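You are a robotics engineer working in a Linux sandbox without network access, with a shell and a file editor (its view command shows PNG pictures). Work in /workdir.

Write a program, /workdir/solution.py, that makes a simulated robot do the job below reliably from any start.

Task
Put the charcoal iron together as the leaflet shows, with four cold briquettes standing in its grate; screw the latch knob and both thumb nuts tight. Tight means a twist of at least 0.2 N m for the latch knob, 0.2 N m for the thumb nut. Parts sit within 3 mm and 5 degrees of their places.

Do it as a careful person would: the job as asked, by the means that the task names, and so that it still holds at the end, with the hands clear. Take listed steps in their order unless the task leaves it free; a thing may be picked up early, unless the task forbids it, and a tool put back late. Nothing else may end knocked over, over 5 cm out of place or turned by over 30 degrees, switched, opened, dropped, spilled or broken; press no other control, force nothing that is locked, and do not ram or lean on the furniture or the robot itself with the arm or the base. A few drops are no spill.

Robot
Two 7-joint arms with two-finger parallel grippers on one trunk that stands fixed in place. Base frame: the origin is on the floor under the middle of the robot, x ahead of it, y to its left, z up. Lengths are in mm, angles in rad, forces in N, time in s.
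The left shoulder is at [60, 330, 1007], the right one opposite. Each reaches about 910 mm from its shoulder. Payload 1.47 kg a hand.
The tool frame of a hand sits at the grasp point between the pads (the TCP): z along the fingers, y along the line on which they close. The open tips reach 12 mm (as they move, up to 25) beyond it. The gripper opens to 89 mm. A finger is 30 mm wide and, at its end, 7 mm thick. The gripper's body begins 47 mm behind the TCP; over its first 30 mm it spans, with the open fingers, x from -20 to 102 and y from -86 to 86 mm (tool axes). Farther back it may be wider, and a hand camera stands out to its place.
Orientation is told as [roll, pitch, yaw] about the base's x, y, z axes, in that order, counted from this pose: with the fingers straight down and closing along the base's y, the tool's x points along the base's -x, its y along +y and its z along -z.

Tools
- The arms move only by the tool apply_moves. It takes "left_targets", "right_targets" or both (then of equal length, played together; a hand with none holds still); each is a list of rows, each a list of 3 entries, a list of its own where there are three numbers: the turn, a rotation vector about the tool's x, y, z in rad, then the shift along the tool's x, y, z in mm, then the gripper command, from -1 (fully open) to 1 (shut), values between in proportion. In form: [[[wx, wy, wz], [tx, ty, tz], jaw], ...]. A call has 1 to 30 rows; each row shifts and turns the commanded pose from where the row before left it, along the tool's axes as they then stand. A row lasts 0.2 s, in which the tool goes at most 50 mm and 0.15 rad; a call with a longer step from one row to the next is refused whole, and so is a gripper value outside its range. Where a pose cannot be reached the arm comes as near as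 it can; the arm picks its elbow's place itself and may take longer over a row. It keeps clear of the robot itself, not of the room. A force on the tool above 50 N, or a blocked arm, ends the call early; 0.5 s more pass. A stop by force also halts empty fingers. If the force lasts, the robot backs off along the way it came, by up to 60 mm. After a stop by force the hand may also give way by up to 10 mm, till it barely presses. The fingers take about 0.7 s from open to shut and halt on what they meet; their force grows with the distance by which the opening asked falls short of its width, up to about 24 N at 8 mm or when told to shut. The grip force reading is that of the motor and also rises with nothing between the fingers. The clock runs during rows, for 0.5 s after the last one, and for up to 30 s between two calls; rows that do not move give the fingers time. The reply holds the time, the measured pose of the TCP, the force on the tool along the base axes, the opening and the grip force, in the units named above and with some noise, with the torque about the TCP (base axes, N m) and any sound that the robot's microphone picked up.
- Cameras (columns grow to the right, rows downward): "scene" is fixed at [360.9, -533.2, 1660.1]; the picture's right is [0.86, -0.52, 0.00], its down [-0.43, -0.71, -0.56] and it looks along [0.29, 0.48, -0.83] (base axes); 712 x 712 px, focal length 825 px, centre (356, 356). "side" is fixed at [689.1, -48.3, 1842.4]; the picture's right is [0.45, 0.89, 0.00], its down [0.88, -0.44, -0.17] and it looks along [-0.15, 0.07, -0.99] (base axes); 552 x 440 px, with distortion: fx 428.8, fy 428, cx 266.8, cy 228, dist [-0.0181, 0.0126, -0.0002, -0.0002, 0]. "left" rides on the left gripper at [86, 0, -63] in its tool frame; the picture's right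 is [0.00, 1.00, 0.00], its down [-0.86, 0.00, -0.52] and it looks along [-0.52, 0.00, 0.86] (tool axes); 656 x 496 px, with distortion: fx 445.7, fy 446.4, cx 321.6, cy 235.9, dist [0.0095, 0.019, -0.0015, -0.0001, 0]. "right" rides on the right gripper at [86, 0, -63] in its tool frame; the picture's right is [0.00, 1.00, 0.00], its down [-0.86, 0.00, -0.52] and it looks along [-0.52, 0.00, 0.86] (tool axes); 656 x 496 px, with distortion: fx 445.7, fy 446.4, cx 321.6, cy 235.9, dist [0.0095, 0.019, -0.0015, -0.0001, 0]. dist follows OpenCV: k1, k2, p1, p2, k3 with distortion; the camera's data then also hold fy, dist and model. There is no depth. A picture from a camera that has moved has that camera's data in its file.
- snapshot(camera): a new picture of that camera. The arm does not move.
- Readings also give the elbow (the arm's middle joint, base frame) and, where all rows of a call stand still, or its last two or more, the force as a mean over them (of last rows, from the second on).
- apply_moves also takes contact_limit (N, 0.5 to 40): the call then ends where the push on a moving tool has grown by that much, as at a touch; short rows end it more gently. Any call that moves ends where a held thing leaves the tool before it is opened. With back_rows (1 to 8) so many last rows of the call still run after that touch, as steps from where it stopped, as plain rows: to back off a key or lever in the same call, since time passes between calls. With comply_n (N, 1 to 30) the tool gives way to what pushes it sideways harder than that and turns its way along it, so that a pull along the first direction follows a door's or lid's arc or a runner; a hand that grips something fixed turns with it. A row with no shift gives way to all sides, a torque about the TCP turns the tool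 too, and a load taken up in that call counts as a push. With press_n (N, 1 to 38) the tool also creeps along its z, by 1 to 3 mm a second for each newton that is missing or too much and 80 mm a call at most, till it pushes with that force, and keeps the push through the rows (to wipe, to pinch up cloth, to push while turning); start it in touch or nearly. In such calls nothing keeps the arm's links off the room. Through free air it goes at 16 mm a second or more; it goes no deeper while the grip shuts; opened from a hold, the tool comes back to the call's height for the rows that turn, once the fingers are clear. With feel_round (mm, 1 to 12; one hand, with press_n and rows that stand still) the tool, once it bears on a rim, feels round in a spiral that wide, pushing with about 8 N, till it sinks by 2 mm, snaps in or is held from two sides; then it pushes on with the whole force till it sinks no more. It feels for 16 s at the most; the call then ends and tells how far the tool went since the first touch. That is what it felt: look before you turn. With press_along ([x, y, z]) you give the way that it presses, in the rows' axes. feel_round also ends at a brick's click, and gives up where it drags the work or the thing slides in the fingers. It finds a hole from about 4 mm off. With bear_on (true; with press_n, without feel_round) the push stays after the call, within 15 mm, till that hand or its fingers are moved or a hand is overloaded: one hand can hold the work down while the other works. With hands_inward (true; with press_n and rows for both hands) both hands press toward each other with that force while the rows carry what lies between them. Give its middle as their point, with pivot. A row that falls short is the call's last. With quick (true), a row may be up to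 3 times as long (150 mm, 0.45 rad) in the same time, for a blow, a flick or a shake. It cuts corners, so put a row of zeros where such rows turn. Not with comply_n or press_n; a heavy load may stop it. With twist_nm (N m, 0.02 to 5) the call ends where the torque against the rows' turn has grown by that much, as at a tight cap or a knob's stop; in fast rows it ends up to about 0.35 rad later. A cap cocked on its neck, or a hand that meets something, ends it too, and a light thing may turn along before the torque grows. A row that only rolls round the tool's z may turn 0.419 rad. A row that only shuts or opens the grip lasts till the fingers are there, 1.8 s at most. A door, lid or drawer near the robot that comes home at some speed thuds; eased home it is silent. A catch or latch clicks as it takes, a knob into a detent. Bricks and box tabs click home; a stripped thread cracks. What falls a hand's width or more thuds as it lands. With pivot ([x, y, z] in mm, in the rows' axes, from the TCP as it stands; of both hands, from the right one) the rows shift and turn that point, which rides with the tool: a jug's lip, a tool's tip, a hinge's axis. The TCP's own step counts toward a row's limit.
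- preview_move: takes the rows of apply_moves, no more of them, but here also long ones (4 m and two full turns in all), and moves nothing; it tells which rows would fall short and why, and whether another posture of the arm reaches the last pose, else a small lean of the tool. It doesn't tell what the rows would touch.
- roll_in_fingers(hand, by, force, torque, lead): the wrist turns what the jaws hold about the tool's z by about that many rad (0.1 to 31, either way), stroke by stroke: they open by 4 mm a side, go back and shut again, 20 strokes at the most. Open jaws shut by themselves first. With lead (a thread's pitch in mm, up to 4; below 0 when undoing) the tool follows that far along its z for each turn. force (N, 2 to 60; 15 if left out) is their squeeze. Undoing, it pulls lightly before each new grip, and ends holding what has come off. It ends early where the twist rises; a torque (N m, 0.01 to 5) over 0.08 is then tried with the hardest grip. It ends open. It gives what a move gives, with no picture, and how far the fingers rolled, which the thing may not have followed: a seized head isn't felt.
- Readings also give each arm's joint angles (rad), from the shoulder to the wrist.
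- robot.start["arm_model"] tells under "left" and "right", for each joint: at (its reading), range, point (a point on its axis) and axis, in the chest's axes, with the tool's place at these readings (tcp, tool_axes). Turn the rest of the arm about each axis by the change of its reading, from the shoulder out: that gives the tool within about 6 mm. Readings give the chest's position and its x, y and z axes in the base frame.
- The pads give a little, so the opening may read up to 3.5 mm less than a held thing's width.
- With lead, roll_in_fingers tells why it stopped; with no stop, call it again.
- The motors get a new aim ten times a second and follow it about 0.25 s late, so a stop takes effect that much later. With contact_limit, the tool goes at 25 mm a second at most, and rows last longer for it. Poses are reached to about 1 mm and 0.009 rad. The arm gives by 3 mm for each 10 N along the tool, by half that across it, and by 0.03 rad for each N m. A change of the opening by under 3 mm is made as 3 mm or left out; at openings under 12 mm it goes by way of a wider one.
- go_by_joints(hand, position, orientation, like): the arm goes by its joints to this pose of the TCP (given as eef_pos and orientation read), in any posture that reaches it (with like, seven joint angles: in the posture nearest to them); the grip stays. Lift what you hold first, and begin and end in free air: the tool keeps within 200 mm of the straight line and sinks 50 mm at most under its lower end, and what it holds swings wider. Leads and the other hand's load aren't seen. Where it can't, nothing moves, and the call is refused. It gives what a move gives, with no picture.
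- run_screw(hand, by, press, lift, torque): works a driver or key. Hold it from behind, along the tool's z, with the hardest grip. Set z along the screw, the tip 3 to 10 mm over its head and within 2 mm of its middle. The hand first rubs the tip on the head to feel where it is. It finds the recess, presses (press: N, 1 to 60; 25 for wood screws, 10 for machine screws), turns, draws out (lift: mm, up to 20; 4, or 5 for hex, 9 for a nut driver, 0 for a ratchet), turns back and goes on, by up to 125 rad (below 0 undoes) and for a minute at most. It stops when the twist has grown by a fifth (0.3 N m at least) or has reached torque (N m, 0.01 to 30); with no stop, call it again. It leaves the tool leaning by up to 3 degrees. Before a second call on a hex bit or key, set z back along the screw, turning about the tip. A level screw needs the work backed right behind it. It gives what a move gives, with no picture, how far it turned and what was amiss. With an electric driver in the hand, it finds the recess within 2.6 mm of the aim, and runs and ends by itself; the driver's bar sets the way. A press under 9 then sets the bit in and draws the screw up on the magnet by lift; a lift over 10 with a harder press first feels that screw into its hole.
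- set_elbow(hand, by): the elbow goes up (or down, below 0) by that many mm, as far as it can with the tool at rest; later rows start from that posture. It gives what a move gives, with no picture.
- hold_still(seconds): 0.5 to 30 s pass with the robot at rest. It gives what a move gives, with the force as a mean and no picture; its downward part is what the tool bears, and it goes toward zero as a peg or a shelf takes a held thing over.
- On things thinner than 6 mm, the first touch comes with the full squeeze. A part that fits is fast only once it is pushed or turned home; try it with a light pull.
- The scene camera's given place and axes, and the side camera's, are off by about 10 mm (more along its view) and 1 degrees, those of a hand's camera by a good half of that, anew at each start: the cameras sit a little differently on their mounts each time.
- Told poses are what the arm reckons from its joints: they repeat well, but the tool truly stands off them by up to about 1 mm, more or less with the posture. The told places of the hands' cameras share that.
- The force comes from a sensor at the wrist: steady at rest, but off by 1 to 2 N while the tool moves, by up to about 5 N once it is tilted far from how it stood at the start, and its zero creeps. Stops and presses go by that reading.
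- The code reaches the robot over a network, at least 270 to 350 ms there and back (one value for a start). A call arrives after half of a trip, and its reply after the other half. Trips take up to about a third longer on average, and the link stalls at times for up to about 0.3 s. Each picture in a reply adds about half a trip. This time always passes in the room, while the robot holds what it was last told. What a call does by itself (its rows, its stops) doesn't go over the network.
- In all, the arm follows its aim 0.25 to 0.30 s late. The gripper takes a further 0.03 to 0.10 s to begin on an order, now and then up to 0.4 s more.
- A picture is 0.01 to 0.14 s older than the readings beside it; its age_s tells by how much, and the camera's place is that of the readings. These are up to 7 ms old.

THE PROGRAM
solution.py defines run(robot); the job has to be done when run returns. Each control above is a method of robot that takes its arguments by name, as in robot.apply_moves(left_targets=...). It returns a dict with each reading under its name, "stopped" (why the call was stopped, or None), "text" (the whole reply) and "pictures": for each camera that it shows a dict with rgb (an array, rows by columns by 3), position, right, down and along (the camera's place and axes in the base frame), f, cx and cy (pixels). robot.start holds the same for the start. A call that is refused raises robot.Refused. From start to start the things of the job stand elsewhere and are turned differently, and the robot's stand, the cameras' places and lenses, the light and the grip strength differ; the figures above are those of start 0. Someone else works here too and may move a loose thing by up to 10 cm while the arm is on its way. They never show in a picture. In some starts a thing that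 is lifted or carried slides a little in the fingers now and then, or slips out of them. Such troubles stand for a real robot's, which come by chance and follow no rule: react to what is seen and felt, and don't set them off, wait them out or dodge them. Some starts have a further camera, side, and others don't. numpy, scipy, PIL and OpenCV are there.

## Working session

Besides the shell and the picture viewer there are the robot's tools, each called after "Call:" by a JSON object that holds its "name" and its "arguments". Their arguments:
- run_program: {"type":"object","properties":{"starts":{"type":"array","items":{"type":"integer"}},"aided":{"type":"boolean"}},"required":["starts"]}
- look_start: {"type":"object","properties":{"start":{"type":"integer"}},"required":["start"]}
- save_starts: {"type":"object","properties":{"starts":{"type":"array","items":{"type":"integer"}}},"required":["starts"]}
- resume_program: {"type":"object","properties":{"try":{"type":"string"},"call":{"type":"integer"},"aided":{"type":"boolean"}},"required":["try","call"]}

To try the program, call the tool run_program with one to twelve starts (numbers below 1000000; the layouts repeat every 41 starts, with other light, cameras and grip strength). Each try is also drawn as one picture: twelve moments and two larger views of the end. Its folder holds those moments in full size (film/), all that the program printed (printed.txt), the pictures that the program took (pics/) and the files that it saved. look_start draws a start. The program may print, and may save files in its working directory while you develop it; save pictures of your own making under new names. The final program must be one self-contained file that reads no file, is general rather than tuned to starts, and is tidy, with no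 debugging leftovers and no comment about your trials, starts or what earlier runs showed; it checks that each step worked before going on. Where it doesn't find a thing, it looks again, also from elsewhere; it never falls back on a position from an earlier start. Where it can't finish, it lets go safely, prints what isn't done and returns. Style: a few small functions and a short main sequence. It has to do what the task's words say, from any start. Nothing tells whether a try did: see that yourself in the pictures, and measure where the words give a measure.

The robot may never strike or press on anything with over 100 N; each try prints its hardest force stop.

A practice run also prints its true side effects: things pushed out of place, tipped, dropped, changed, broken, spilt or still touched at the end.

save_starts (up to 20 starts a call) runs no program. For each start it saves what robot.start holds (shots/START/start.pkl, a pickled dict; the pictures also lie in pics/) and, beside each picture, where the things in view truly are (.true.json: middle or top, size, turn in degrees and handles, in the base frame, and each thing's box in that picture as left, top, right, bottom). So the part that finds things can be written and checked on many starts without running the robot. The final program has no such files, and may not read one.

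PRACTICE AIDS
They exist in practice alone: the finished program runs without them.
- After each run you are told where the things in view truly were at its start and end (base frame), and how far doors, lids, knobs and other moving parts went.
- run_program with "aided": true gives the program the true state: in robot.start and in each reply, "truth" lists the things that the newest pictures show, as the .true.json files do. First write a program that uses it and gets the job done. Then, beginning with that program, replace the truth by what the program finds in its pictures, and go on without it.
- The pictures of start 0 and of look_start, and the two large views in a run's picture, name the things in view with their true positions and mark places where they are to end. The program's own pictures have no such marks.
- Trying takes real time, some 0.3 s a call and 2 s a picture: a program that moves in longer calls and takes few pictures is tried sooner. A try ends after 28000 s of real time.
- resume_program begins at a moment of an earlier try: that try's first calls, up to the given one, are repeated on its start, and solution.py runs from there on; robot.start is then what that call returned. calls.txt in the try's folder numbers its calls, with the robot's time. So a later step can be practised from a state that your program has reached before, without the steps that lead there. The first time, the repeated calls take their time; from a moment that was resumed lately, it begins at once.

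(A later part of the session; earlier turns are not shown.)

```bash
cd /workdir; cat dev/src/3_vision.py dev/src/4_finding.py
```

```text
# ---------------------------------------------------------------- fitting models to pictures

WOOD_HUE = 0.19, 0.31
VIEW_SPREAD = np.array([0.1, 0.1, 0.1, 4e-4, 4e-4, 4e-4])


def colour_maps(rgb, cast):
    """Contrast channels, how much each pixel looks like each material, and the cast left on the wood."""
    smooth = cv2.GaussianBlur(rgb.astype(np.float32), (0, 0), 0.9)
    red, green, blue = np.log(smooth + 14).transpose(2, 0, 1)
    redness, yellowness = red - green - cast[0], green - blue - cast[1]
    dimness = np.percentile(green, 80) - green
    glare = ramp(smooth[..., 1], 232, 246) * ramp(redness, 0.06, 0.03)
    brass = np.maximum(ramp(yellowness - 0.9 * redness, 0.25, 0.4), 0.8 * glare)
    dark = ramp(dimness, 0.55, 0.9) * ramp(yellowness, 0.36, 0.22)
    brown = ramp(redness - 0.55 * yellowness, 0.06, 0.13) * ramp(redness, 0.13, 0.2)
    steel = ramp(yellowness, 0.14, 0.07) * ramp(redness, -0.08, -0.04) * (1 - dark)
    wood = ramp(yellowness, 0.17, 0.24) * (1 - brass) * (1 - brown) * (1 - dark)
    paper = ramp(dimness, 0.3, 0.1) * ramp(yellowness, 0.25, 0.18)
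    contrast = np.dstack([(smooth.mean(2) / 255) ** 0.7, 1.5 * redness, 0.7 * yellowness])
    cast = [np.median(np.r_[hue[wood > 0.5] - usual, 0]) for hue, usual in zip((redness, yellowness), WOOD_HUE)]
    return contrast.astype(np.float32), np.stack([brass, dark, brown, steel, wood, paper]).astype(np.float32), cast


def sample(image, pixels):
    return cv2.remap(image, np.ascontiguousarray(pixels, np.float32), None, cv2.INTER_LINEAR, borderMode=cv2.BORDER_REPLICATE)


class View:
    """One picture of a hand camera."""

    def __init__(self, arm, picture):
        self.arm, self.joints, self.width = arm, arm.joints, arm.width
        self.focal = np.array([picture["f"], picture.get("fy", picture["f"])])
        self.centre = np.array([picture["cx"], picture["cy"]])
        lens = np.c_[np.r_[np.diag(self.focal), [[0, 0]]], [*self.centre, 1]]
        rgb = cv2.undistort(picture["rgb"], lens, np.array(picture.get("dist", np.zeros(5)), float))
        self.size = np.array(rgb.shape[1::-1])
        arm.cast = arm.cast or colour_maps(rgb, (0, 0))[2]
        self.contrast, self.materials, _ = colour_maps(rgb, arm.cast)
        self.told = frame([picture["right"], picture["down"], picture["along"]], picture["position"])
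        self.update()

    def update(self):
        """Works the arm's present calibration into the poses of tool and camera."""
        self.tool = self.arm.correction(self.joints) @ self.told @ inv(CAMERA)
        self.pose = self.tool @ self.arm.camera()
        self.fingers = fingers(round(self.width)), self.tool

    def project(self, local):
        return local[..., :2] / np.maximum(local[..., 2:], 1) * self.focal + self.centre

    def shows(self, points, screens):
        """Which points lie in the picture, clear of the fingers and of (shape, pose) screens."""
        local = moved(inv(self.pose), points)
        pixels = self.project(local)
        shown = (local[:, 2] > 45) & (pixels > 9).all(1) & (pixels < self.size - 9).all(1)
        eye = self.pose[:3, 3]
        depths = norm(points - eye, axis=1)
        rays = (points - eye) / depths[:, None]
        for shape, place in (self.fingers, *screens):
            toward = moved(place, shape.middle) - eye
            close = shown & ((rays @ toward) ** 2 > toward @ toward - (shape.radius + 2) ** 2)
            if close.any():
                back = inv(place)
                entries = shape.entries(moved(back, eye), moved(back, points[close]), 0.7).min(1)
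                shown[close] = (1 - entries) * depths[close] < 2.5
        return shown

    def uncovered(self, screens):
        """The pixels that show neither the fingers nor one of the screens."""
        mask = np.pad(np.ones(self.size[::-1] - 20, np.float32), 10)
        for shape, place in (self.fingers, *screens):
            for solid in shape.solids:
                points = moved(inv(self.pose) @ place, solid)
                if points[:, 2].max() > 45:
                    pixels = np.clip(self.project(points), -9000, 9000).astype(np.int32)
                    cv2.fillConvexPoly(mask, cv2.convexHull(pixels), 0)
        return cv2.erode(mask, np.ones((5, 5)))

    def contours(self, shape, place, screens):
        """Visible edges, their points as the camera has them, outward normals and lengths in pixels."""
        local = inv(self.pose) @ place
        edges, outline = shape.seen_from(inv(local)[:3, 3])
        shown = self.shows(moved(place, edges["point"]), screens)
        edges, outline = edges[shown], outline[shown]
        points = moved(local, edges["point"])
        pixels = self.project(points)
        along = self.project(points + 0.1 * edges["along"] @ local[:3, :3].T) - pixels
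        outward = self.project(points + 0.1 * edges["faces"].sum(1) @ local[:3, :3].T) - pixels
        scale = norm(along, axis=1) + 1e-9
        normals = np.c_[-along[:, 1], along[:, 0]] / scale[:, None]
        normals *= np.where((normals * outward).sum(1) < 0, -1, 1)[:, None]
        return np.where(outline, edges["colour"], -1), points, normals, 10 * scale * edges["length"]

    def responses(self, colours, pixels, normals, blur):
        """For each edge at each of its pixels: the contrast across it, and how well the colours suit."""
        pixels, normals = pixels.astype(np.float32), normals[:, None].astype(np.float32)
        strength = norm(sample(self.contrast, pixels + blur * normals) - sample(self.contrast, pixels - blur * normals), axis=2)
        fitting = np.full_like(strength, 0.55)
        for colour in set(colours) - {-1}:
            inside, outside = (sample(self.materials[colour], (pixels + step * normals)[colours == colour]) for step in (-3, 3))
            fitting[colours == colour] = (0.3 + 0.7 * inside) * (1 - 0.6 * outside)
        return strength, fitting

    def match(self, shape, place, screens, reach):
        """For each visible edge: its point, normal, offset to the edge found, weight and length."""
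        colours, points, normals, lengths = self.contours(shape, place, screens)
        if not len(points):
            return points, normals, lengths, lengths, lengths
        lines = self.project(points)[:, None] + normals[:, None] * np.arange(-reach - 1, reach + 2)[:, None]
        strength, fitting = self.responses(colours, lines, normals, 1)
        before, here, after = strength[:, :-2], strength[:, 1:-1], strength[:, 2:]
        steps = np.arange(-reach, reach + 1)
        merit = (here >= np.maximum(before, after)) * here / (here + 0.08) * fitting[:, 1:-1]
        best = np.arange(len(points)), (merit * np.exp(-0.5 * (steps / reach) ** 2)).argmax(1)
        bend = np.minimum(before[best] + after[best] - 2 * here[best], -1e-6)
        offsets = steps[best[1]] + np.clip(0.5 * (before[best] - after[best]) / bend, -0.5, 0.5)
        weights = ramp(here[best], 0.015, 0.06) * (merit[best] > 0) * ramp(fitting[:, 1:-1][best], 0, 0.6)
        return points, normals, offsets, weights, np.minimum(lengths, 12)

    def equations(self, shape, place, screens, reach):
        """Normal equations of the edge offsets for a small move of the shape in the camera's frame."""
        points, normals, offsets, weights, lengths = self.match(shape, place, screens, reach)
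        outward = (normals * (self.project(points) - self.centre)).sum(1)
        slope = np.c_[normals * self.focal, -outward] / points[:, 2:]
        rows = np.c_[slope, np.cross(points, slope)]
        weights = weights * lengths / 25 / (1 + (offsets / (0.3 * reach)) ** 2) * min(1, 4 / reach)
        matrix = rows.T @ (rows * weights[:, None])
        trust = inv(np.eye(6) + matrix * VIEW_SPREAD ** 2)
        return trust @ matrix, trust @ rows.T @ (weights * offsets)


def adjoint(matrix):
    """Carries a small move, as shift and turn, out of a pose's own frame."""
    turn = matrix[:3, :3]
    return np.block([[turn, np.cross(matrix[:3, 3], turn.T).T], [np.zeros((3, 3)), turn]])



def spreads(across, up, tilt, turn):
    """Standard deviations of a pose, from millimetres and degrees."""
    return np.r_[across, across, up, np.radians([tilt, tilt, turn])]


def fit(shape, place, views, screens, reaches, spread, axes=np.eye(4)):
    """The pose near a given one that suits the views best; the spread is told along the axes."""
    centre = at(*moved(place, shape.middle)) @ pose(turn=vector(axes)[3:])
    start = inv(centre) @ place
    change = np.zeros(6)
    for reach in reaches:
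        matrix, side = np.diag(spread ** -2.0), -change / spread ** 2
        for view in views:
            lever = adjoint(inv(view.pose) @ centre @ at(*change[:3]))
            rows, offsets = view.equations(shape, place, screens, reach)
            matrix, side = matrix + lever.T @ rows @ lever, side + lever.T @ offsets
        step = np.linalg.solve(matrix, side)
        change = np.r_[change[:3] + step[:3], vector(pose(turn=step[3:]) @ pose(turn=change[3:]))[3:]]
        place = centre @ pose(change[:3], change[3:]) @ start
    return place


def support(shape, place, views, screens):
    """The share of the shape's visible edges that the views bear out."""
    found, expected = 0, 40
    for view in views:
        _, _, offsets, weights, lengths = view.match(shape, place, screens, 3)
        found += (weights * np.exp(-0.5 * (offsets / 1.1) ** 2)) @ lengths
        expected += lengths.sum()
    return found / expected


def screens_for(things, *left_out):
    return [(thing.shape, thing.pose) for thing in things if thing not in left_out]


def calibrate(arms, things, views, reaches):
    """Fits the cameras' mounts, the joints' offsets and the poses of the things all together."""
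    spread = np.r_[np.tile(np.r_[[5] * 3, [0.01] * 3, [0.004] * 6], len(arms)), np.tile(spreads(30, 30, 3, 10), len(things))]
    for reach in reaches:
        matrix, side = np.diag(spread ** -2.0), np.zeros(len(spread))
        side[:12 * len(arms)] = -np.concatenate([arm.calibration for arm in arms]) / spread[:12 * len(arms)] ** 2
        for view, (k, thing) in itertools.product(views, enumerate(things)):
            rows, offsets = view.equations(thing.shape, thing.pose, screens_for(things, thing), reach)
            _, pivots, axes = (array[0] for array in view.arm.chain(view.joints))
            twists = np.c_[np.cross(pivots, axes), axes][:6].T
            lever = np.c_[-np.eye(6), -adjoint(inv(view.pose)) @ twists, adjoint(inv(view.pose) @ thing.pose)]
            used = np.r_[12 * arms.index(view.arm) + np.arange(12), 12 * len(arms) + 6 * k + np.arange(6)]
            matrix[np.ix_(used, used)] += lever.T @ rows @ lever
            side[used] += lever.T @ offsets
        steps = np.linalg.solve(matrix, side)
        for arm, step in zip(arms, steps[:12 * len(arms)].reshape(-1, 12)):
            arm.calibration += step
        for thing, step in zip(things, steps[12 * len(arms):].reshape(-1, 6)):
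            thing.pose = thing.pose @ pose(step[:3], step[3:])
        for view in views:
            view.update()

# ---------------------------------------------------------------- finding things

CELL = 4
GRID = np.stack(np.mgrid[150:1000:CELL, -780:700:CELL], -1).astype(float)
ROUND_PARTS = {"briquette": 4, "knob": 1, "pillar": 2, "nut": 2}
TWO_ENDED = "briquette", "pillar", "shield", "handle"
SLICES = {"board": (WOOD, -1, 0), "body": (BRASS, 40, 40), "lid": (BRASS, 1, 3), "grate": (DARK, 6, 8),
          "shield": (STEEL, 1, 12), "handle": (BROWN, 11, 15), "briquette": (DARK, 20, 3),
          "knob": (BROWN, 27, 6), "pillar": (BRASS, 22, 3), "nut": (BRASS, 7, 3)}


def top_view(views, material, level, screens):
    """How much each cell of the grid, at that height, looks like the material."""
    points = np.dstack([GRID, np.full(GRID.shape[:2], level)])
    total, count = np.full(GRID.shape[:2], 0.1), 1.5
    for view in views:
        pixels = view.project(moved(inv(view.pose), points))
        shown = sample(view.uncovered(screens), pixels)
        total, count = total + shown * sample(view.materials[material], pixels), count + shown
    return (total / count).astype(np.float32)


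@lru_cache(None)
def template(kind, tilt):
    """Weights on the grid for the rim of a slice through the part, against the ground around it."""
    (material, height, _), shape = SLICES[kind], SHAPES[kind]
    reach = int(shape.radius / CELL) + 6
    x, y = np.mgrid[-reach:reach + 1, -reach:reach + 1] * CELL
    points = moved(at(z=height) @ spun("y", -tilt), np.c_[x.ravel(), y.ravel(), 0 * x.ravel()])
    gaps = shape.gaps(points)[:, shape.colours == material].min(1).reshape(x.shape)
    inside = (gaps < 0) & (cv2.distanceTransform((gaps < 0).astype(np.uint8), cv2.DIST_L2, 3) < 7)
    around = (gaps > 3) & (gaps < 13)
    return (inside / inside.sum() - around / around.sum()).astype(np.float32)


def likely_places(kind, views, level, screens, count):
    """Level poses where a slice through the part suits the top view best."""
    material, height, above = SLICES[kind]
    shape, seen = SHAPES[kind], top_view(views, material, level + above, screens)
    attitudes = [(0, yaw) for yaw in np.arange(0, 180 if kind == "board" else 360, 450 / shape.radius)]
    if kind in ROUND_PARTS:
        attitudes = [(0, 0)] + [(90, yaw) for yaw in range(0, 180, 30)]
    turns, scores = [spun("z", yaw) @ spun("y", tilt) @ at(z=-height) for tilt, yaw in attitudes], []
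    for tilt, yaw in attitudes:
        plain = template(kind, tilt)
        turn = cv2.getRotationMatrix2D((len(plain) // 2, len(plain) // 2), yaw, 1)
        scores.append(cv2.filter2D(seen, -1, cv2.warpAffine(plain, turn, plain.shape)))
    best, which = np.max(scores, 0), np.argmax(scores, 0)
    peaks = np.argwhere((best == cv2.dilate(best, np.ones((7, 7)))) & (best > 0.12))
    peaks = sorted(map(tuple, peaks), key=lambda peak: -best[peak])[:count]
    return [at(*GRID[peak], level + above) @ turns[which[peak]] for peak in peaks]


def nearest_views(point, views, screens, count):
    """The closest views that show a point."""
    showing = [view for view in views if view.shows(point[None], screens)[0]]
    return sorted(showing, key=lambda view: norm(view.pose[:3, 3] - point))[:count]


def variants(kind, place):
    """Poses to try at a likely place: the ways a round part stands, leans or lies, or small turns."""
    if kind not in ROUND_PARTS:
        return [place @ spun("z", yaw) for yaw in range(-6, 7, 2)]
    pivot = at(z=SLICES[kind][1])
    return [at(*(place @ pivot)[:3, 3]) @ spun("z", yaw) @ spun("y", tilt) @ inv(pivot)
            for tilt, step in ((0, 360), (30, 60), (60, 45), (90, 20)) for yaw in range(0, 360, step)]


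def scan(kind, place, views, screens, room):
    """Slides a pose over the ground to where its edges best meet those of the views. Gives the score and the pose."""
    shape, shifts = SHAPES[kind], np.mgrid[-20:21:2, -20:21:2, :1].reshape(3, -1).T.astype(np.float32)
    if kind in ROUND_PARTS:
        corners = moved(place, shape.corners[::3])[:, None] + shifts
        shifts[:, 2] = (room.height(corners) - corners[..., 2]).max(0)
    scores, expected = 0 * shifts[:, 0], 40
    for view in views:
        contours = view.contours(shape, place, screens)
        colours, points, normals, lengths = (array[::len(array) // 50 + 1] for array in contours)
        if len(points):
            strength, fitting = view.responses(colours, view.project(points[:, None] + shifts @ view.pose[:3, :3]), normals, 2)
            scores, expected = scores + lengths @ (strength / (strength + 0.08) * fitting), expected + lengths.sum()
    return scores.max() / expected, at(*shifts[scores.argmax()]) @ place


def best_fit(kind, place, views, screens, room):
    """The pose near a likely place that the views bear out best, and its support."""
    shape = SHAPES[kind]
    scanned = sorted((scan(kind, guess, views, screens, room) for guess in variants(kind, place)), key=lambda pair: -pair[0])
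    fitted = [fit(shape, guess, views, screens, (9, 7, 5, 4, 3, 3), spreads(5, 4, 12, 12)) for _, guess in scanned[:4]]
    return max(((support(shape, guess, views, screens), guess) for guess in fitted), key=lambda pair: pair[0])


def settled(kind, place, views, screens, room):
    """Sets a part that nearly stands upright or lies flat exactly so; others stay as they were fitted."""
    shape, is_round = SHAPES[kind], kind in ROUND_PARTS
    if kind in TWO_ENDED and place[2, 2] < 0:
        place = place @ upended(shape)
    if lean(place) < (12 if is_round else 3):
        attitude = spun("z", heading(place))
    elif is_round and abs(lean(place) - 90) < 6:
        attitude = spun("z", heading(place @ spun("y", -90))) @ spun("y", 90)
    else:
        return place
    place = at(*moved(place, shape.middle)) @ attitude @ at(*-shape.middle)
    gap = room.gaps(place, shape.corners, 0)[0]
    place = at(z=-gap) @ place if abs(gap) < 3 and kind not in ("grate", "shield") else place
    return fit(shape, place, views, screens, (4, 3), spreads(2, 0.1, 0.05, 2))


def upended(shape):
    return at(*shape.middle) @ spun("y", 180) @ at(*-shape.middle)


def candidates(kind, count, views, others, room, hunches=()):
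    """Up to so many places apart from one another that look like the part, as (support, pose), best first."""
    shape, screens = SHAPES[kind], screens_for(others)
    level = room.table + BOARD_THICKNESS
    covering = screens_for(thing for thing in others if thing.kind != "board")
    rated, apart = [], []
    for place in [*hunches, *likely_places(kind, views, level, covering, 2 * count + 3)]:
        near = nearest_views(moved(place, shape.middle) + (0, 0, 10), views, screens, 5)
        if len(near) > 1:
            quality, place = best_fit(kind, place, near, screens, room)
            rated.append((quality, settled(kind, place, near, screens, room)))
    for quality, place in sorted(rated, key=lambda pair: -pair[0]):
        if all(norm(moved(place, shape.middle) - moved(other, shape.middle)) > 18 for _, other in apart):
            apart.append((quality, place))
    return apart[:count]


def leaflet_place(board, views, screens):
    """Where the leaflet stands behind the board."""
    shape, foot = SHAPES["leaflet"], board @ at(0, 225, -BOARD_THICKNESS)
    guesses = [foot @ at(x, y) @ spun("z", yaw) for x in (-30, 0, 30) for y in range(-40, 41, 16) for yaw in (-8, -3, 3, 8)]
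    views = sorted(views, key=lambda view: -len(view.contours(shape, foot, screens)[0]))[:4]
    guesses = [fit(shape, guess, views, screens, (20, 12, 8, 4), spreads(20, 1, 0.2, 5)) for guess in guesses]
    return max(guesses, key=lambda guess: support(shape, guess, views, screens))
```

```bash
cd /workdir; cat dev/src/6_planning.py dev/src/7_bench.py; cat dev/wrap.py; cat solution.py
```

```text
# ---------------------------------------------------------------- planning grasps

GRIPS = {"grate": (11.4, -2.2, 33), "lid": (24, np.mean(LID_STUDS), 11), "shield": (50, 0, 1.5), "handle": (28, 0, 11),
         "briquette": (28, 0, 24), "knob": (28, 0, 27), "pillar": (20, 0, 27), "nut": (27, 0, 9)}
PLAY = 11
Hop = namedtuple("Hop", "cost arm source grasp target")
NO_HOP = Hop(np.inf, None, None, None, None)


def opening(kind):
    return round(GRIPS[kind][0] + PLAY)


@lru_cache(None)
def swept(kind):
    """Points of the open hand, and of the finger tips shut on the part."""
    shut = hand_points(round(GRIPS[kind][0]))
    return np.r_[hand_points(opening(kind)), shut[shut[:, 2] > 18]]


@lru_cache(None)
def family(kind, yaw, tilt):
    """The best tool poses of one direction in a part's frame, with a cost for a poor hold."""
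    shape, (width, x, z) = SHAPES[kind], GRIPS[kind]
    pad = np.mgrid[-12:13, :1, -28:-2].reshape(3, -1).T + (0, width / 2 - 1.3, tip(width))
    rated = []
    for side, depth in itertools.product((0, 7, -7, 14, -14), (10, 7, 4.5, 2, 0)):
        grasp = at(x, 0, z) @ hand_pose(yaw, tilt) @ at(side, 0, depth - tip(width))
        area = (shape.gaps(moved(grasp, pad)).min(1) < 0).sum()
        if area >= 20 and shape.gaps(moved(grasp, hand_points(opening(kind)))).min() > 2.5:
            rated.append((3 * ramp(area, 130, 20) + abs(side) / 10, grasp))
    rated = sorted(rated, key=lambda pair: pair[0])[:15]
    return np.array([grasp for _, grasp in rated]), np.array([cost for cost, _ in rated])


def directions(kind):
    """The yaws and tilts from which a part may be taken, straight ones first."""
    tilts = [0, 15, -15, 30, -30]
    if kind in ROUND_PARTS:
        return [(0, tilt) for tilt in tilts + [45, -45, 52, 60, -60, 67, 75, -75, 90, -90, 105, -105, 120, -120]]
    return [(yaw, tilt) for tilt in tilts for yaw in range(0, 360, 15 if kind == "lid" else 180)]


def alike(kind, place):
    """The poses that show a part just as this one does, and let about level fingers take it."""
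    if kind not in ROUND_PARTS:
        return np.array([place, place @ spun("z", 180)][:1 + (kind in TWO_ENDED)])
    if lean(place) < 8:
        return np.array([place @ spun("z", yaw) for yaw in range(0, 360, 15)])
    level = place @ spun("z", np.degrees(np.arctan2(place[2, 1], place[2, 0])))
    ends = [level, level @ upended(SHAPES[kind])][:1 + (kind in TWO_ENDED)]
    return np.array([end @ spun("z", yaw + roll) for end in ends for yaw in (0, 180) for roll in (0, 8, -8, 17, -17)])


def options(arms, kind, places, grasps, room, margin=2):
    """The cost, by arm, place and grasp, of holding a part there."""
    tools, points = places[:, None] @ grasps, swept(kind)
    gaps = room.gaps(tools, points, margin).reshape(tools.shape[:2])
    costs = np.where(gaps < 0.6 * margin - 0.5, np.inf, 4 * ramp(gaps, 2.5, 0) + 14 * np.abs(tools[..., 2, 1]))
    costs = np.tile(costs, (len(arms), 1, 1))
    free = np.isfinite(costs[0]).any(1)
    if free.any():
        tools = tools[free]
        crowding = sum(cost * (room.gaps(tools, points, wide) < 0) for wide, cost in ((2, 4), (4, 3), (8, 1))).reshape(tools.shape[:2])
        heights = np.maximum(headroom(tools[:, 0], points, room), 15 - room.gaps(places[free], SHAPES[kind].edges["point"], 20))
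        for arm, cost in zip(arms, costs):
            cost[free] += crowding + arm.effort(tools[:, 0], heights + 5, room)[:, None]
    return costs


def best_hop(arms, kind, place, targets, room, extra=0):
    """The cheapest way for one arm to take a part from its place to one of the targets."""
    best, sources = NO_HOP, alike(kind, place)
    for yaw, tilt in directions(kind):
        if abs(tilt) / 12 + 1 >= best.cost:
            break
        grasps, holds = family(kind, yaw, tilt)
        taking = options(arms, kind, sources, grasps, room) if len(grasps) else np.inf
        if np.isfinite(taking).any():
            giving = options(arms, kind, targets, grasps, room) + np.reshape(extra, (-1, 1))
            total = taking + giving.min(1, keepdims=True) + holds + abs(tilt) / 12
            arm, source, grasp = np.unravel_index(total.argmin(), total.shape)
            if total.min() < best.cost:
                target = targets[giving[arm, :, grasp].argmin()]
                best = Hop(total.min(), arms[arm], sources[source], grasps[grasp], target)
    return best


def free_spots(board, radius, room):
    """Roomy places on the board, apart from one another, the handiest first."""
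    spots = moved(board, np.mgrid[-400:401:15, -135:136:15, :1].reshape(3, -1).T)
    bare = np.abs(room.heights[0] - board[2, 3]) < 4
    space = cv2.distanceTransform((room.heights[0] < board[2, 3] + 4).astype(np.uint8), cv2.DIST_L2, 3)[Room.cells(spots)]
    usable = (cv2.distanceTransform(bare.astype(np.uint8), cv2.DIST_L2, 3)[Room.cells(spots)] > radius) & (space > radius + 15)
    merit = np.minimum(space - radius, 55) - 0.1 * norm(spots[:, :2] - (430, 0), axis=1)
    chosen = []
    for spot in spots[usable][np.argsort(-merit[usable])]:
        if all(norm(spot - other) > 70 for other in chosen):
            chosen.append(spot)
    return chosen[:10]


def standing_at(spot):
    return np.array([at(*spot) @ spun("z", yaw) for yaw in range(0, 360, 15)])


def lying_at(spot, kind):
    return np.array([at(*spot + (0, 0, GRIPS[kind][0] / 2)) @ spun("z", yaw) @ spun("y", 90) @ at(*-SHAPES[kind].middle) @ spun("z", roll)
                     for yaw in range(0, 360, 30) for roll in (0, 180)])


def detour(arms, part, seats, board, room):
    """A hop to a spot on the board from which the seat is easier to reach, with the cost of both."""
    kind, best = part.kind, NO_HOP
    spots = free_spots(board, part.shape.radius, room)
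    for spot in spots:
        first = best_hop(arms, kind, part.pose, standing_at(spot), room)
        cost = first.cost + best_hop(arms, kind, first.target, seats, room).cost if first.arm else np.inf
        best = first._replace(cost=cost + 2) if cost + 2 < best.cost else best
        if best.cost < 18:
            break
    if best.arm or not spots or kind not in ("briquette", "pillar", "knob"):
        return best
    lying = np.concatenate([lying_at(spot, kind) for spot in spots[:4]])
    onward = options(arms, kind, lying, family(kind, 0, 60)[0], room).min((0, 2)).reshape(-1, 2).min(1).repeat(2)
    return best_hop(arms, kind, part.pose, lying, room, onward + 20)


def stroke_window(arms, kind, tool, room):
    """The arm, the middle pose and the half angle for the longest free turns about the tool's axis."""
    tools = np.array([tool @ spun("z", yaw) for yaw in range(0, 360, 5)])
    free = room.gaps(tools, hand_points(opening(kind)), 4) > 1
    halves = 5 * (np.cumprod([np.roll(free, k) & np.roll(free, -k) for k in range(18)], 0).sum(0) - 1)
    rated = []
    for arm in arms:
        joints = arm.postures(tools, room)[0]
        reach = np.minimum(halves, np.degrees(arm.high[6] - np.abs(joints[:, 6])) - 15)
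        cost = arm.effort(tools, headroom(tools, swept(kind), room), room) + np.where(reach < 20, np.inf, -reach / 10)
        rated.append((cost.min(), arm, tools[cost.argmin()], reach[cost.argmin()]))
    cost, *window = min(rated, key=lambda option: option[0])
    if np.isinf(cost):
        raise Setback(f"there is no room to turn the {kind}")
    return window

# ---------------------------------------------------------------- keeping track of the things

PARTS = {"body": 1, "lid": 1, "grate": 1, "shield": 1, "handle": 1, **ROUND_PARTS}
SURE = 0.5
TOUR = [(-110, 400, 250, 31, 320), (100, 400, 200, 31, 320), (130, 220, 180, 40, 300), (-110, 220, 150, 31, 310),
        (0, 350, 100, 15, 330), (130, 80, 110, 35, 300), (0, 0, 90, 5, 290), (-130, 50, 130, 31, 300),
        (0, 0, 180, 55, 280), (0, 0, 230, 31, 250), (0, 130, 280, 10, 320), (240, 110, 180, 55, 480)]


class Bench:
    """The two arms, and the things on the table as far as they are known."""

    def __init__(self, robot):
        self.arms = [Arm(robot, name) for name in ("left", "right")]
        self.active = self.arms[0]
        self.things, self.table = [], TABLE

    def named(self, kind):
        return [thing for thing in self.things if thing.kind == kind]

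    def missing(self):
        held = [arm.load.kind for arm in self.arms if arm.load]
        counts = {kind: count - len(self.named(kind)) - held.count(kind) for kind, count in PARTS.items()}
        return {kind: count for kind, count in counts.items() if count}

    def room(self, *left_out):
        return Room(self.table, [thing for thing in self.things if thing not in left_out])

    def wary_room(self):
        """A room that allows for parts whose places are not known."""
        return Room(self.table + 120, self.things)

    def park(self, arm):
        rest = at(300, 480 * arm.side, 1090) @ hand_pose(-90 * arm.side)
        if norm(arm.tool()[:3, 3] - rest[:3, 3]) > 20:
            arm.visit(rest, self.wary_room())

    def use(self, arm):
        """Gets the other arm out of this one's way."""
        self.active = arm
        self.park(self.arms[arm is self.arms[0]])

    def look(self, point, yaw, tilt, distance, room, arms=None):
        """A view of a point from about that direction, in a list; an empty one if there is no way there."""
        ways = [(arm, *arm.viewpoint(point, yaw, tilt, distance, room)) for arm in arms or self.arms]
        arm, cost, tool, joints = min(ways, key=lambda way: way[1] + 2 * (way[0] is not self.active))
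        if np.isinf(cost):
            return []
        self.use(arm)
        try:
            if arm.opening < FULL_WIDTH:
                arm.grip(FULL_WIDTH)
            arm.travel(tool, joints, room)
        except Setback:
            return []
        return [arm.snap()]

    def look_around(self, point, distance, room, count=3):
        arm = self.active
        yaw, turn = heading(arm.tool() @ DOWNWARD), -120 * np.sign(arm.joints[6] * arm.chain(arm.joints)[2][0, 6, 2])
        return [view for k in range(count) for view in self.look(point, yaw + k * turn, 10, distance, room)]

    def tour(self, spread=1.0, turn=0):
        """Views all over the board and around it."""
        middle, room = self.named("board")[0].pose[:3, 3], self.wary_room()
        return [view for arm in sorted(self.arms, key=lambda arm: arm is not self.active) for x, y, yaw, tilt, distance in TOUR
                for view in self.look(middle + (spread * x, spread * y * arm.side, 0), yaw * arm.side + turn, tilt, distance, room, [arm])]

    def find_board(self):
        views = []
        for x in (480, 380, 600):
            for arm in sorted(self.arms, key=lambda arm: arm is not self.active):
                views += self.look(np.array([x, 250 * arm.side, TABLE]), 270 * arm.side, 31, 480, self.wary_room(), [arm])
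            for place in likely_places("board", views, TABLE + BOARD_THICKNESS, [], 1):
                place = fit(SHAPES["board"], place, views, [], (24, 16, 10, 6), spreads(20, 2, 0.3, 3))
                return Thing("board", place if place[0, 1] > 0 else place @ spun("z", 180)), views
        raise Setback("the board is not to be seen")

    def survey(self):
        """Finds the board, the leaflet and the large parts, and calibrates the arms on them."""
        board, views = self.find_board()
        leaflet = Thing("leaflet", board.pose @ at(0, 195, -BOARD_THICKNESS))
        self.things = [board, leaflet]
        views += self.tour()
        calibrate(self.arms, [board], views, (24, 16, 10, 6))
        self.table = board.pose[2, 3] - BOARD_THICKNESS
        self.things = [board]
        self.spot(views, [kind for kind in PARTS if kind not in ROUND_PARTS])
        calibrate(self.arms, self.things, views, (6, 4, 3, 3))
        self.table = board.pose[2, 3] - BOARD_THICKNESS
        for thing in self.things[1:]:
            thing.pose = settled(thing.kind, thing.pose, views, screens_for(self.things, thing), self.room(thing))
        leaflet.pose = leaflet_place(board.pose, views, screens_for(self.things))
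        self.things.append(leaflet)
        self.complete(views)

    def spot(self, views, kinds, hunches=(), least=SURE):
        """Adds the missing parts of these kinds that the views show. Gives the doubtful places."""
        doubtful = []
        for kind, count in self.missing().items():
            if kind in kinds:
                for quality, place in candidates(kind, count, views, self.things, self.room(), hunches):
                    if quality > least:
                        self.things.append(Thing(kind, place))
                    else:
                        doubtful.append(place)
        return doubtful

    def complete(self, views, hunches=()):
        """Looks closer, and then from elsewhere, until no part is missing."""
        for spread, turn in ((1, 0), (1.3, 40), (0.8, -40)):
            for place in self.spot(views, PARTS, hunches):
                self.spot(self.look_around(place[:3, 3], 260, self.wary_room()), PARTS, [place], SURE - 0.05)
            if not self.missing():
                return
            views = self.tour(spread, turn)
        self.spot(views, PARTS, hunches, SURE - 0.05)
        if self.missing():
            raise Setback(f"not found: {', '.join(self.missing())}")

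    def search(self, part):
        """Finds a part again that is not where it was taken to be."""
        self.things = [thing for thing in self.things if thing is not part]
        self.complete(self.look_around(part.middle(), 340, self.wary_room()), [part.pose])

    def refit(self, thing, views, spread, held=(), widely=False):
        """A thing's pose by fresh views, and how well they bear it out."""
        screens, rated = screens_for(self.things, thing) + list(held), []
        guesses = [thing.pose] + ([scan(thing.kind, thing.pose, views, screens, self.room(thing))[1]] if widely else [])
        for guess in guesses:
            place = fit(thing.shape, guess, views, screens, (12, 8, 5, 3, 3), spread)
            rated.append((place, support(thing.shape, place, views, screens) - 0.05 * (guess is not thing.pose)))
        return max(rated, key=lambda pair: pair[1])

    def iron(self):
        """The body, and the parts that have been put on it."""
        return [thing for thing in self.things if thing.kind in PARTS and not thing.loose]

    def sight_iron(self, views):
        """Follows the iron if it has been nudged. Gives how the views differ from what is then known."""
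        anchor = max(self.iron(), key=lambda thing: (thing.kind == "lid", thing.kind == "body"))
        seen, quality = self.refit(anchor, views, spreads(3, 2, 0.5, 1.5))
        middle = at(*anchor.middle())
        nudge = vector(inv(middle) @ seen @ inv(anchor.pose) @ middle) * (1, 1, 0, 0, 0, 1)
        if quality > 0.3 and norm(nudge[:3]) + 100 * abs(nudge[5]) > 2.2:
            for thing in self.iron():
                thing.pose = middle @ pose(nudge[:3], nudge[3:]) @ inv(middle) @ thing.pose
        return seen @ inv(anchor.pose)
"dev wrapper: logs calls, compares with the truth, saves states and views"
import sys,pickle,time,os,traceback,json
import numpy as np,cv2
sys.path.insert(0,'/workdir/dev')
import sol
from sol import *
KIND={'fire grate':'grate','charcoal briquette':'briquette','iron lid':'lid','heat shield':'shield','handle pillar':'pillar','wooden handle':'handle','latch knob':'knob','thumb nut':'nut','charcoal iron':'body','iron parts board':'board','iron leaflet':'leaflet'}
np.set_printoptions(precision=1,suppress=True,linewidth=200)
class G: told=set();n=0;t=0;truth=[];bench=None;views=[];depth=0;last=None;pic=0
def log(*a):
    print(f'[{G.n} {G.t:.0f}s]'+' '*G.depth,*a,file=G.f,flush=True)
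class Proxy:
    def __init__(s,r): s.r=r;s.start=r.start;s.Refused=r.Refused
    def __getattr__(s,name):
        def call(**k):
            try: r=getattr(s.r,name)(**k)
            except s.r.Refused as e:
                G.n+=1;log('. REFUSED',name,str(e)[:150]);raise
            G.n+=1;G.t=r.get('time',G.t)
            if name=='snapshot':
                tr=r.get('truth') or [];G.truth=tr if isinstance(tr,list) else tr['things'];G.last=r['pictures'][k['camera']];G.pic+=1
            else:
                G.reply=r
                h=k.get('hand') or ('left' if 'left_targets' in k else 'right' if 'right_targets' in k else None)
                if h:
                    o={a:b for a,b in k.items() if a not in('left_targets','right_targets','hand','position','orientation','like','press_along')}
                    known=set(r)|{'time'};extra=[l for l in r['text'].split('\n') if l.split(':')[0].strip() not in known and l.strip()]
                    log('.',name[:5],h[0],len(k.get(h+'_targets',[])),o or '','p',np.array(r[h+'_eef_pos']),'w',r[h+'_width'],'F',np.array(r[h+'_ft_force']),'Tz',r[h+'_torque'][2],'STOP '+r['stopped'] if r['stopped'] else '',{a:r[a] for a in r if 'sound' in a or 'heard' in a} or '',' | '.join(extra)[:260])
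            return r
        return call
def err(t):
    c=[x for x in G.truth if KIND.get(x['name'])==t.kind]
    if not c: return 'n/a'
    m=t.middle();o=min(c,key=lambda x:norm(x['centre']-m))
    return f"est{m} lean{lean(t.pose):.1f} err{m-o['centre']} tilt{o['tilt']}"+(f" dyaw{(heading(t.pose)-o['yaw']+90)%180-90:.1f}" if t.kind not in ROUND_PARTS else '')
def wrap(owner,name,after=None,before=None):
    f=getattr(owner,name)
    def g(*a,**k):
        log('>',name,before(*a) if before else '');G.depth+=1
        try: r=f(*a,**k)
        except Setback as e:
            G.depth-=1;log('! SETBACK',name,e);raise
        G.depth-=1
        if after: log('<',name,after(r,*a))
        return r
    setattr(owner,name,g)
def state(b):
    return dict(n=G.n,things=[(t.kind,t.pose,t.loose) for t in b.things],table=b.table,active=b.arms.index(b.active),reply={k:v for k,v in G.reply.items() if k not in('pictures','truth')},
      arms=[dict(calibration=a.calibration.copy(),cast=a.cast,aim=a.aim,opening=a.opening) for a in b.arms],start=G.start)
def main(robot,resume=None,until=None):
    G.f=open('log.txt','w');p=Proxy(robot);t0=time.time()
    snap=Arm.snap
    def snap2(a):
        v=snap(a);b=G.bench;pic={k:x for k,x in G.last.items() if k!='rgb'}
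        G.views.append(dict(n=G.n,name=a.name,pic=pic,joints=a.joints,width=a.width,cal=a.calibration.copy(),cast=a.cast,truth=G.truth,things=[(t.kind,t.pose) for t in b.things],load=a.load and (a.load.kind,a.grasp)))
        log('. snap',a.name,len(G.views)-1)
        for t in G.truth:
            k=KIND.get(t['name'])
            if k in PARTS and b.named(k) and k not in b.missing() and not (a.load and a.load.kind==k):
                d=min(norm(x.middle()-t['centre']) for x in b.named(k))
                if d>9 and (k,str(t['centre'])) not in G.told: G.told.add((k,str(t['centre'])));log('? ELSEWHERE',k,t['centre'],t['tilt'],t['yaw'],f'{d:.0f}')
        return v
    Arm.snap=snap2
    init=Bench.__init__
    def init2(b,r): init(b,r);G.bench=b
    Bench.__init__=init2
    refit=Bench.refit
    def refit2(b,t,*a,**k):
        place,q=refit(b,t,*a,**k);log('= refit',t.kind,f'q{q:.2f}','moved',moved(place,t.shape.middle)-t.middle(),err(Thing(t.kind,place)));return place,q
    Bench.refit=refit2
    cand=sol.candidates
    def cand2(kind,*a):
        r=cand(kind,*a);log('= candidates',kind,[(round(float(q),2),str(moved(x,SHAPES[kind].middle)),round(lean(x))) for q,x in r]);return r
    sol.candidates=cand2
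    wrap(sol,'pick',before=lambda b,t,h:f"{t.kind} {h.arm.name} cost{h.cost:.1f} at{t.middle()} lean{lean(t.pose):.0f} grasp{h.grasp[:3,3]} tilt{np.degrees(np.arcsin(h.grasp[2,0])):.0f}")
    g0={}
    def bl(a,*r): g0[0]=a.grasp;return ''
    wrap(sol,'check_load',before=bl,after=lambda r,a,*x:f"slid{vector(inv(g0[0])@a.grasp)*[1,1,1,57,57,57]} q{support(a.load.shape,a.load.pose,r,[]):.2f} "+err(a.load))
    wrap(sol,'lower',after=lambda r,a,t,e,*x:f"{r} off{(a.tool()@inv(a.grasp)-t)[:3,3]}")
    wrap(sol,'greatest_twist',after=lambda r,*a:r)
    wrap(sol,'sits',after=lambda r,*a:r)
    for n in('release','set_down','insert','screw','recover','carry','clear_hands'): wrap(sol,n)
    for n in('search','survey','tour'): wrap(Bench,n)
    co=sol.carry_out
    def co2(b,step):
        k=[i for i,s in enumerate(ALL) if s is step][0]
        pickle.dump(state(b),open(f'state{k}.pkl','wb'));log(f'==== STEP {k} {step.kind} real {time.time()-t0:.0f}')
        return co(b,step)
    sol.carry_out=co2;ALL=list(STEPS)
    try:
        if resume:
            s=pickle.load(open(resume,'rb'));G.start=s['start'];p.start={**s['start'],**s['reply']};G.n=s['n'];G.reply=s['reply'];k=int(resume.split('state')[1][:-4])
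            def survey(b):
                b.things=[Thing(x,y) for x,y,_ in s['things']];b.table=s['table'];b.active=b.arms[s['active']]
                for t,x in zip(b.things,s['things']): t.loose=x[2]
                for a,x in zip(b.arms,s['arms']): a.__dict__.update(x)
            Bench.survey=survey;sol.STEPS=ALL[k:until]
        else: G.start={k:v for k,v in robot.start.items() if k not in('pictures','truth')};sol.STEPS=ALL[:until]
        sol.run(p)
    except Exception: log(traceback.format_exc());print(traceback.format_exc()[-700:])
    finally:
        pickle.dump(dict(start=G.start,views=G.views),open('views.pkl','wb'));print(f'calls {G.n} robot {G.t:.0f}s real {time.time()-t0:.0f}s')
import sys; sys.path.insert(0,'/workdir/dev')
import wrap
def run(robot): wrap.main(robot)
```

```bash
cd /workdir; cat dev/lg; dev/lg 020_start5 296 345 | cut -c1-230
```

```text
#!/bin/bash
# lg RUN from to : log lines by call number
awk -v a=$2 -v b=$3 '{n=substr($1,2)+0; if (n>=a && n<=b) print}' /workdir/runs/$1/log.txt | grep -v -e 'go_by' -e '\. snap' | sed -E "s/stopped in (row [0-9]+) \([a-z]+ hand\): /\1 /; s/ by as much as was asked.*//; s/\{'contact_limit': ([0-9.]+)\}/cl\1/; s/ +/ /g; s/\. apply/./" | cut -c1-${4:-200}
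[296 523s] . r 2 p [ 558.2 -130.6 987.3] w 38.9 F [0.2 0.1 0.5] Tz 0.0 
[299 527s] = refit knob q0.57 moved [ 1. -0.2 -0.1] est[ 564.9 -137.7 851. ] lean0.1 err[-0.1 0.3 -0. ] tilt0
[300 530s] . r 11 cl6 p [ 564.1 -137.1 874.1] w 38.9 F [ 0.5 -0.3 0.2] Tz 0.0 
[301 534s] . r 12 p [ 564.1 -137.1 873.8] w 27.7 F [-0.5 -0.3 0.4] Tz 0.01 
[302 539s] . r 14 {'twist_nm': 0.16} p [ 564.6 -137. 873.7] w 27.7 F [ 1.2 0.8 -2.1] Tz -0.03 
[303 543s] . r 12 p [ 564.1 -137.1 875.7] w 26.9 F [-0.6 -0.3 2.4] Tz 0.01 
[304 547s] . r 14 {'twist_nm': 0.16} p [ 564.3 -137. 875.3] w 26.9 F [-2.8 -1.1 7.4] Tz 0.02 
[305 551s] . r 12 p [ 564.3 -137.3 870.3] w 27.7 F [0.4 0.1 0.5] Tz 0.01 
[306 555s] . r 14 {'twist_nm': 0.16} p [ 564.4 -137.3 870. ] w 27.7 F [ 1.2 0.7 -6.3] Tz 0.01 
[307 559s] . r 12 p [ 564.3 -137.2 876.9] w 28.0 F [-0.9 -0.9 0. ] Tz 0.01 
[308 563s] . r 14 {'twist_nm': 0.16} p [ 564.1 -137.3 876.5] w 28.0 F [-3.1 -1.5 7.1] Tz 0.02 
[309 568s] . r 12 p [ 563.5 -136.8 869.4] w 26.9 F [0.7 1.1 0. ] Tz 0.03 
[310 571s] . r 14 {'twist_nm': 0.16} p [ 564.7 -136.7 869.1] w 26.9 F [ 4.7 4.4 -8.9] Tz 0.03 
[311 576s] . r 12 p [ 565. -137.8 878.7] w 27.7 F [1.2 0.8 0.2] Tz -0.01 
[312 580s] . r 14 {'twist_nm': 0.16} p [ 563.6 -137.7 878.1] w 27.7 F [-2.9 -1.2 9.1] Tz 0.02 
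[313 585s] . r 12 p [ 564.3 -137.2 868.6] w 27.7 F [0.1 0.3 0. ] Tz 0.01 
[314 588s] . r 14 {'twist_nm': 0.16} p [ 564.2 -137.2 868.3] w 27.7 F [ 3.1 1.4 -9.4] Tz 0.01 
[315 593s] . r 12 p [ 563.9 -137.1 878.6] w 27.2 F [ 0.2 -0.5 0.4] Tz 0.01 
[315 593s] > greatest_twist 
[316 594s] . r 1 p [ 563.9 -137.1 878.6] w 27.2 F [ 0.1 -0.4 0.1] Tz 0.01 
[317 595s] . r 1 p [ 563.9 -137. 878.5] w 27.2 F [ 0.2 -0.2 0.1] Tz 0.01 
[318 596s] . r 1 p [ 563.9 -137. 878.5] w 27.2 F [ 0.4 -0.1 0. ] Tz 0.01 
[319 597s] . r 1 p [ 563.9 -137. 878.5] w 27.2 F [ 0.2 -0.5 0.1] Tz 0.01 
[320 598s] . r 1 p [ 563.9 -137. 878.5] w 27.2 F [ 0.1 -0.2 0.2] Tz 0.01 
[321 600s] . r 1 p [ 563.9 -137. 878.5] w 27.2 F [-0.1 0.4 0. ] Tz 0.02 
[322 601s] . r 1 p [ 563.9 -137. 878.5] w 27.2 F [0.1 0. 0.2] Tz 0.01 
[323 602s] . r 1 p [ 563.9 -137. 878.5] w 27.2 F [0.4 0.1 0.1] Tz 0.01 
[324 603s] . r 1 p [ 563.9 -137. 878.5] w 27.2 F [0.3 0. 0. ] Tz 0.0 
[325 604s] . r 1 p [ 564. -137. 878.5] w 27.2 F [ 0.5 0.4 -0.3] Tz 0.01 
[326 605s] . r 1 p [ 564. -137. 878.5] w 27.2 F [ 0.3 0. -0.3] Tz 0.01 
[327 606s] . r 1 p [ 564. -137. 878.5] w 27.2 F [0.2 0. 0. ] Tz 0.01 
[328 607s] . r 1 p [ 564. -137. 878.5] w 27.2 F [ 0. -0.1 0. ] Tz 0.01 
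[329 608s] . r 1 p [ 564. -136.9 878.5] w 27.2 F [0.3 0. 0.2] Tz 0.01 
[329 608s] < greatest_twist 0.01
[330 612s] . r 12 {'twist_nm': 0.16} p [ 564.8 -137. 877.9] w 27.2 F [-3.8 -1.5 8.6] Tz 0.01 
[331 616s] . r 12 p [ 563.9 -137.1 869.3] w 27.7 F [0.6 0.4 0.8] Tz 0.01 
[332 620s] . r 14 {'twist_nm': 0.16} p [ 564.5 -136.9 869. ] w 27.7 F [ 6.7 2.9 -8.6] Tz 0.03 
[333 624s] . r 12 p [ 563.4 -136.8 878. ] w 28.0 F [2.2 1.4 0. ] Tz -0.02 
[334 628s] . r 14 {'twist_nm': 0.16} p [ 564.9 -136.8 877.7] w 28.0 F [-0.7 0.5 6.1] Tz 0.0 
[335 632s] . r 12 p [ 564.5 -137.2 869.8] w 27.2 F [1. 0.3 0.4] Tz 0.01 
[336 636s] . r 14 {'twist_nm': 0.16} p [ 564.2 -137.4 869.4] w 27.2 F [ 1.4 0.9 -10.5] Tz -0.02 
[337 642s] . r 12 p [ 563.7 -136.7 878. ] w 27.7 F [0.2 0.4 0.2] Tz -0.01 
[338 645s] . r 14 {'twist_nm': 0.16} p [ 564.5 -137.1 877.6] w 27.7 F [-2.1 -0.4 5.2] Tz 0.01 
[339 650s] . r 12 p [ 564.1 -137.1 870.4] w 28.0 F [-0.9 -0.4 0.2] Tz 0.0 
[340 654s] . r 14 {'twist_nm': 0.16} p [ 564.2 -137.1 870. ] w 28.0 F [ 1.1 0.7 -6.3] Tz 0.0 
[341 658s] . r 12 p [ 564. -137.1 876.8] w 27.2 F [0. 0. 0.2] Tz 0.01 
[342 662s] . r 14 {'twist_nm': 0.16} p [ 564.2 -137.3 876.3] w 27.2 F [-1.2 -0.3 3.8] Tz 0.01 
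[343 666s] . r 12 p [ 563.8 -137. 871.2] w 27.7 F [-1.6 -1.8 0.9] Tz 0.0 
[344 670s] . r 14 {'twist_nm': 0.16} p [ 564.1 -137.1 870.8] w 27.7 F [ 0.2 -2.7 -6. ] Tz 0.01 
[345 675s] . r 12 p [ 564.2 -137.3 877. ] w 28.0 F [-1.8 -2.1 0.8] Tz 0.0 
```

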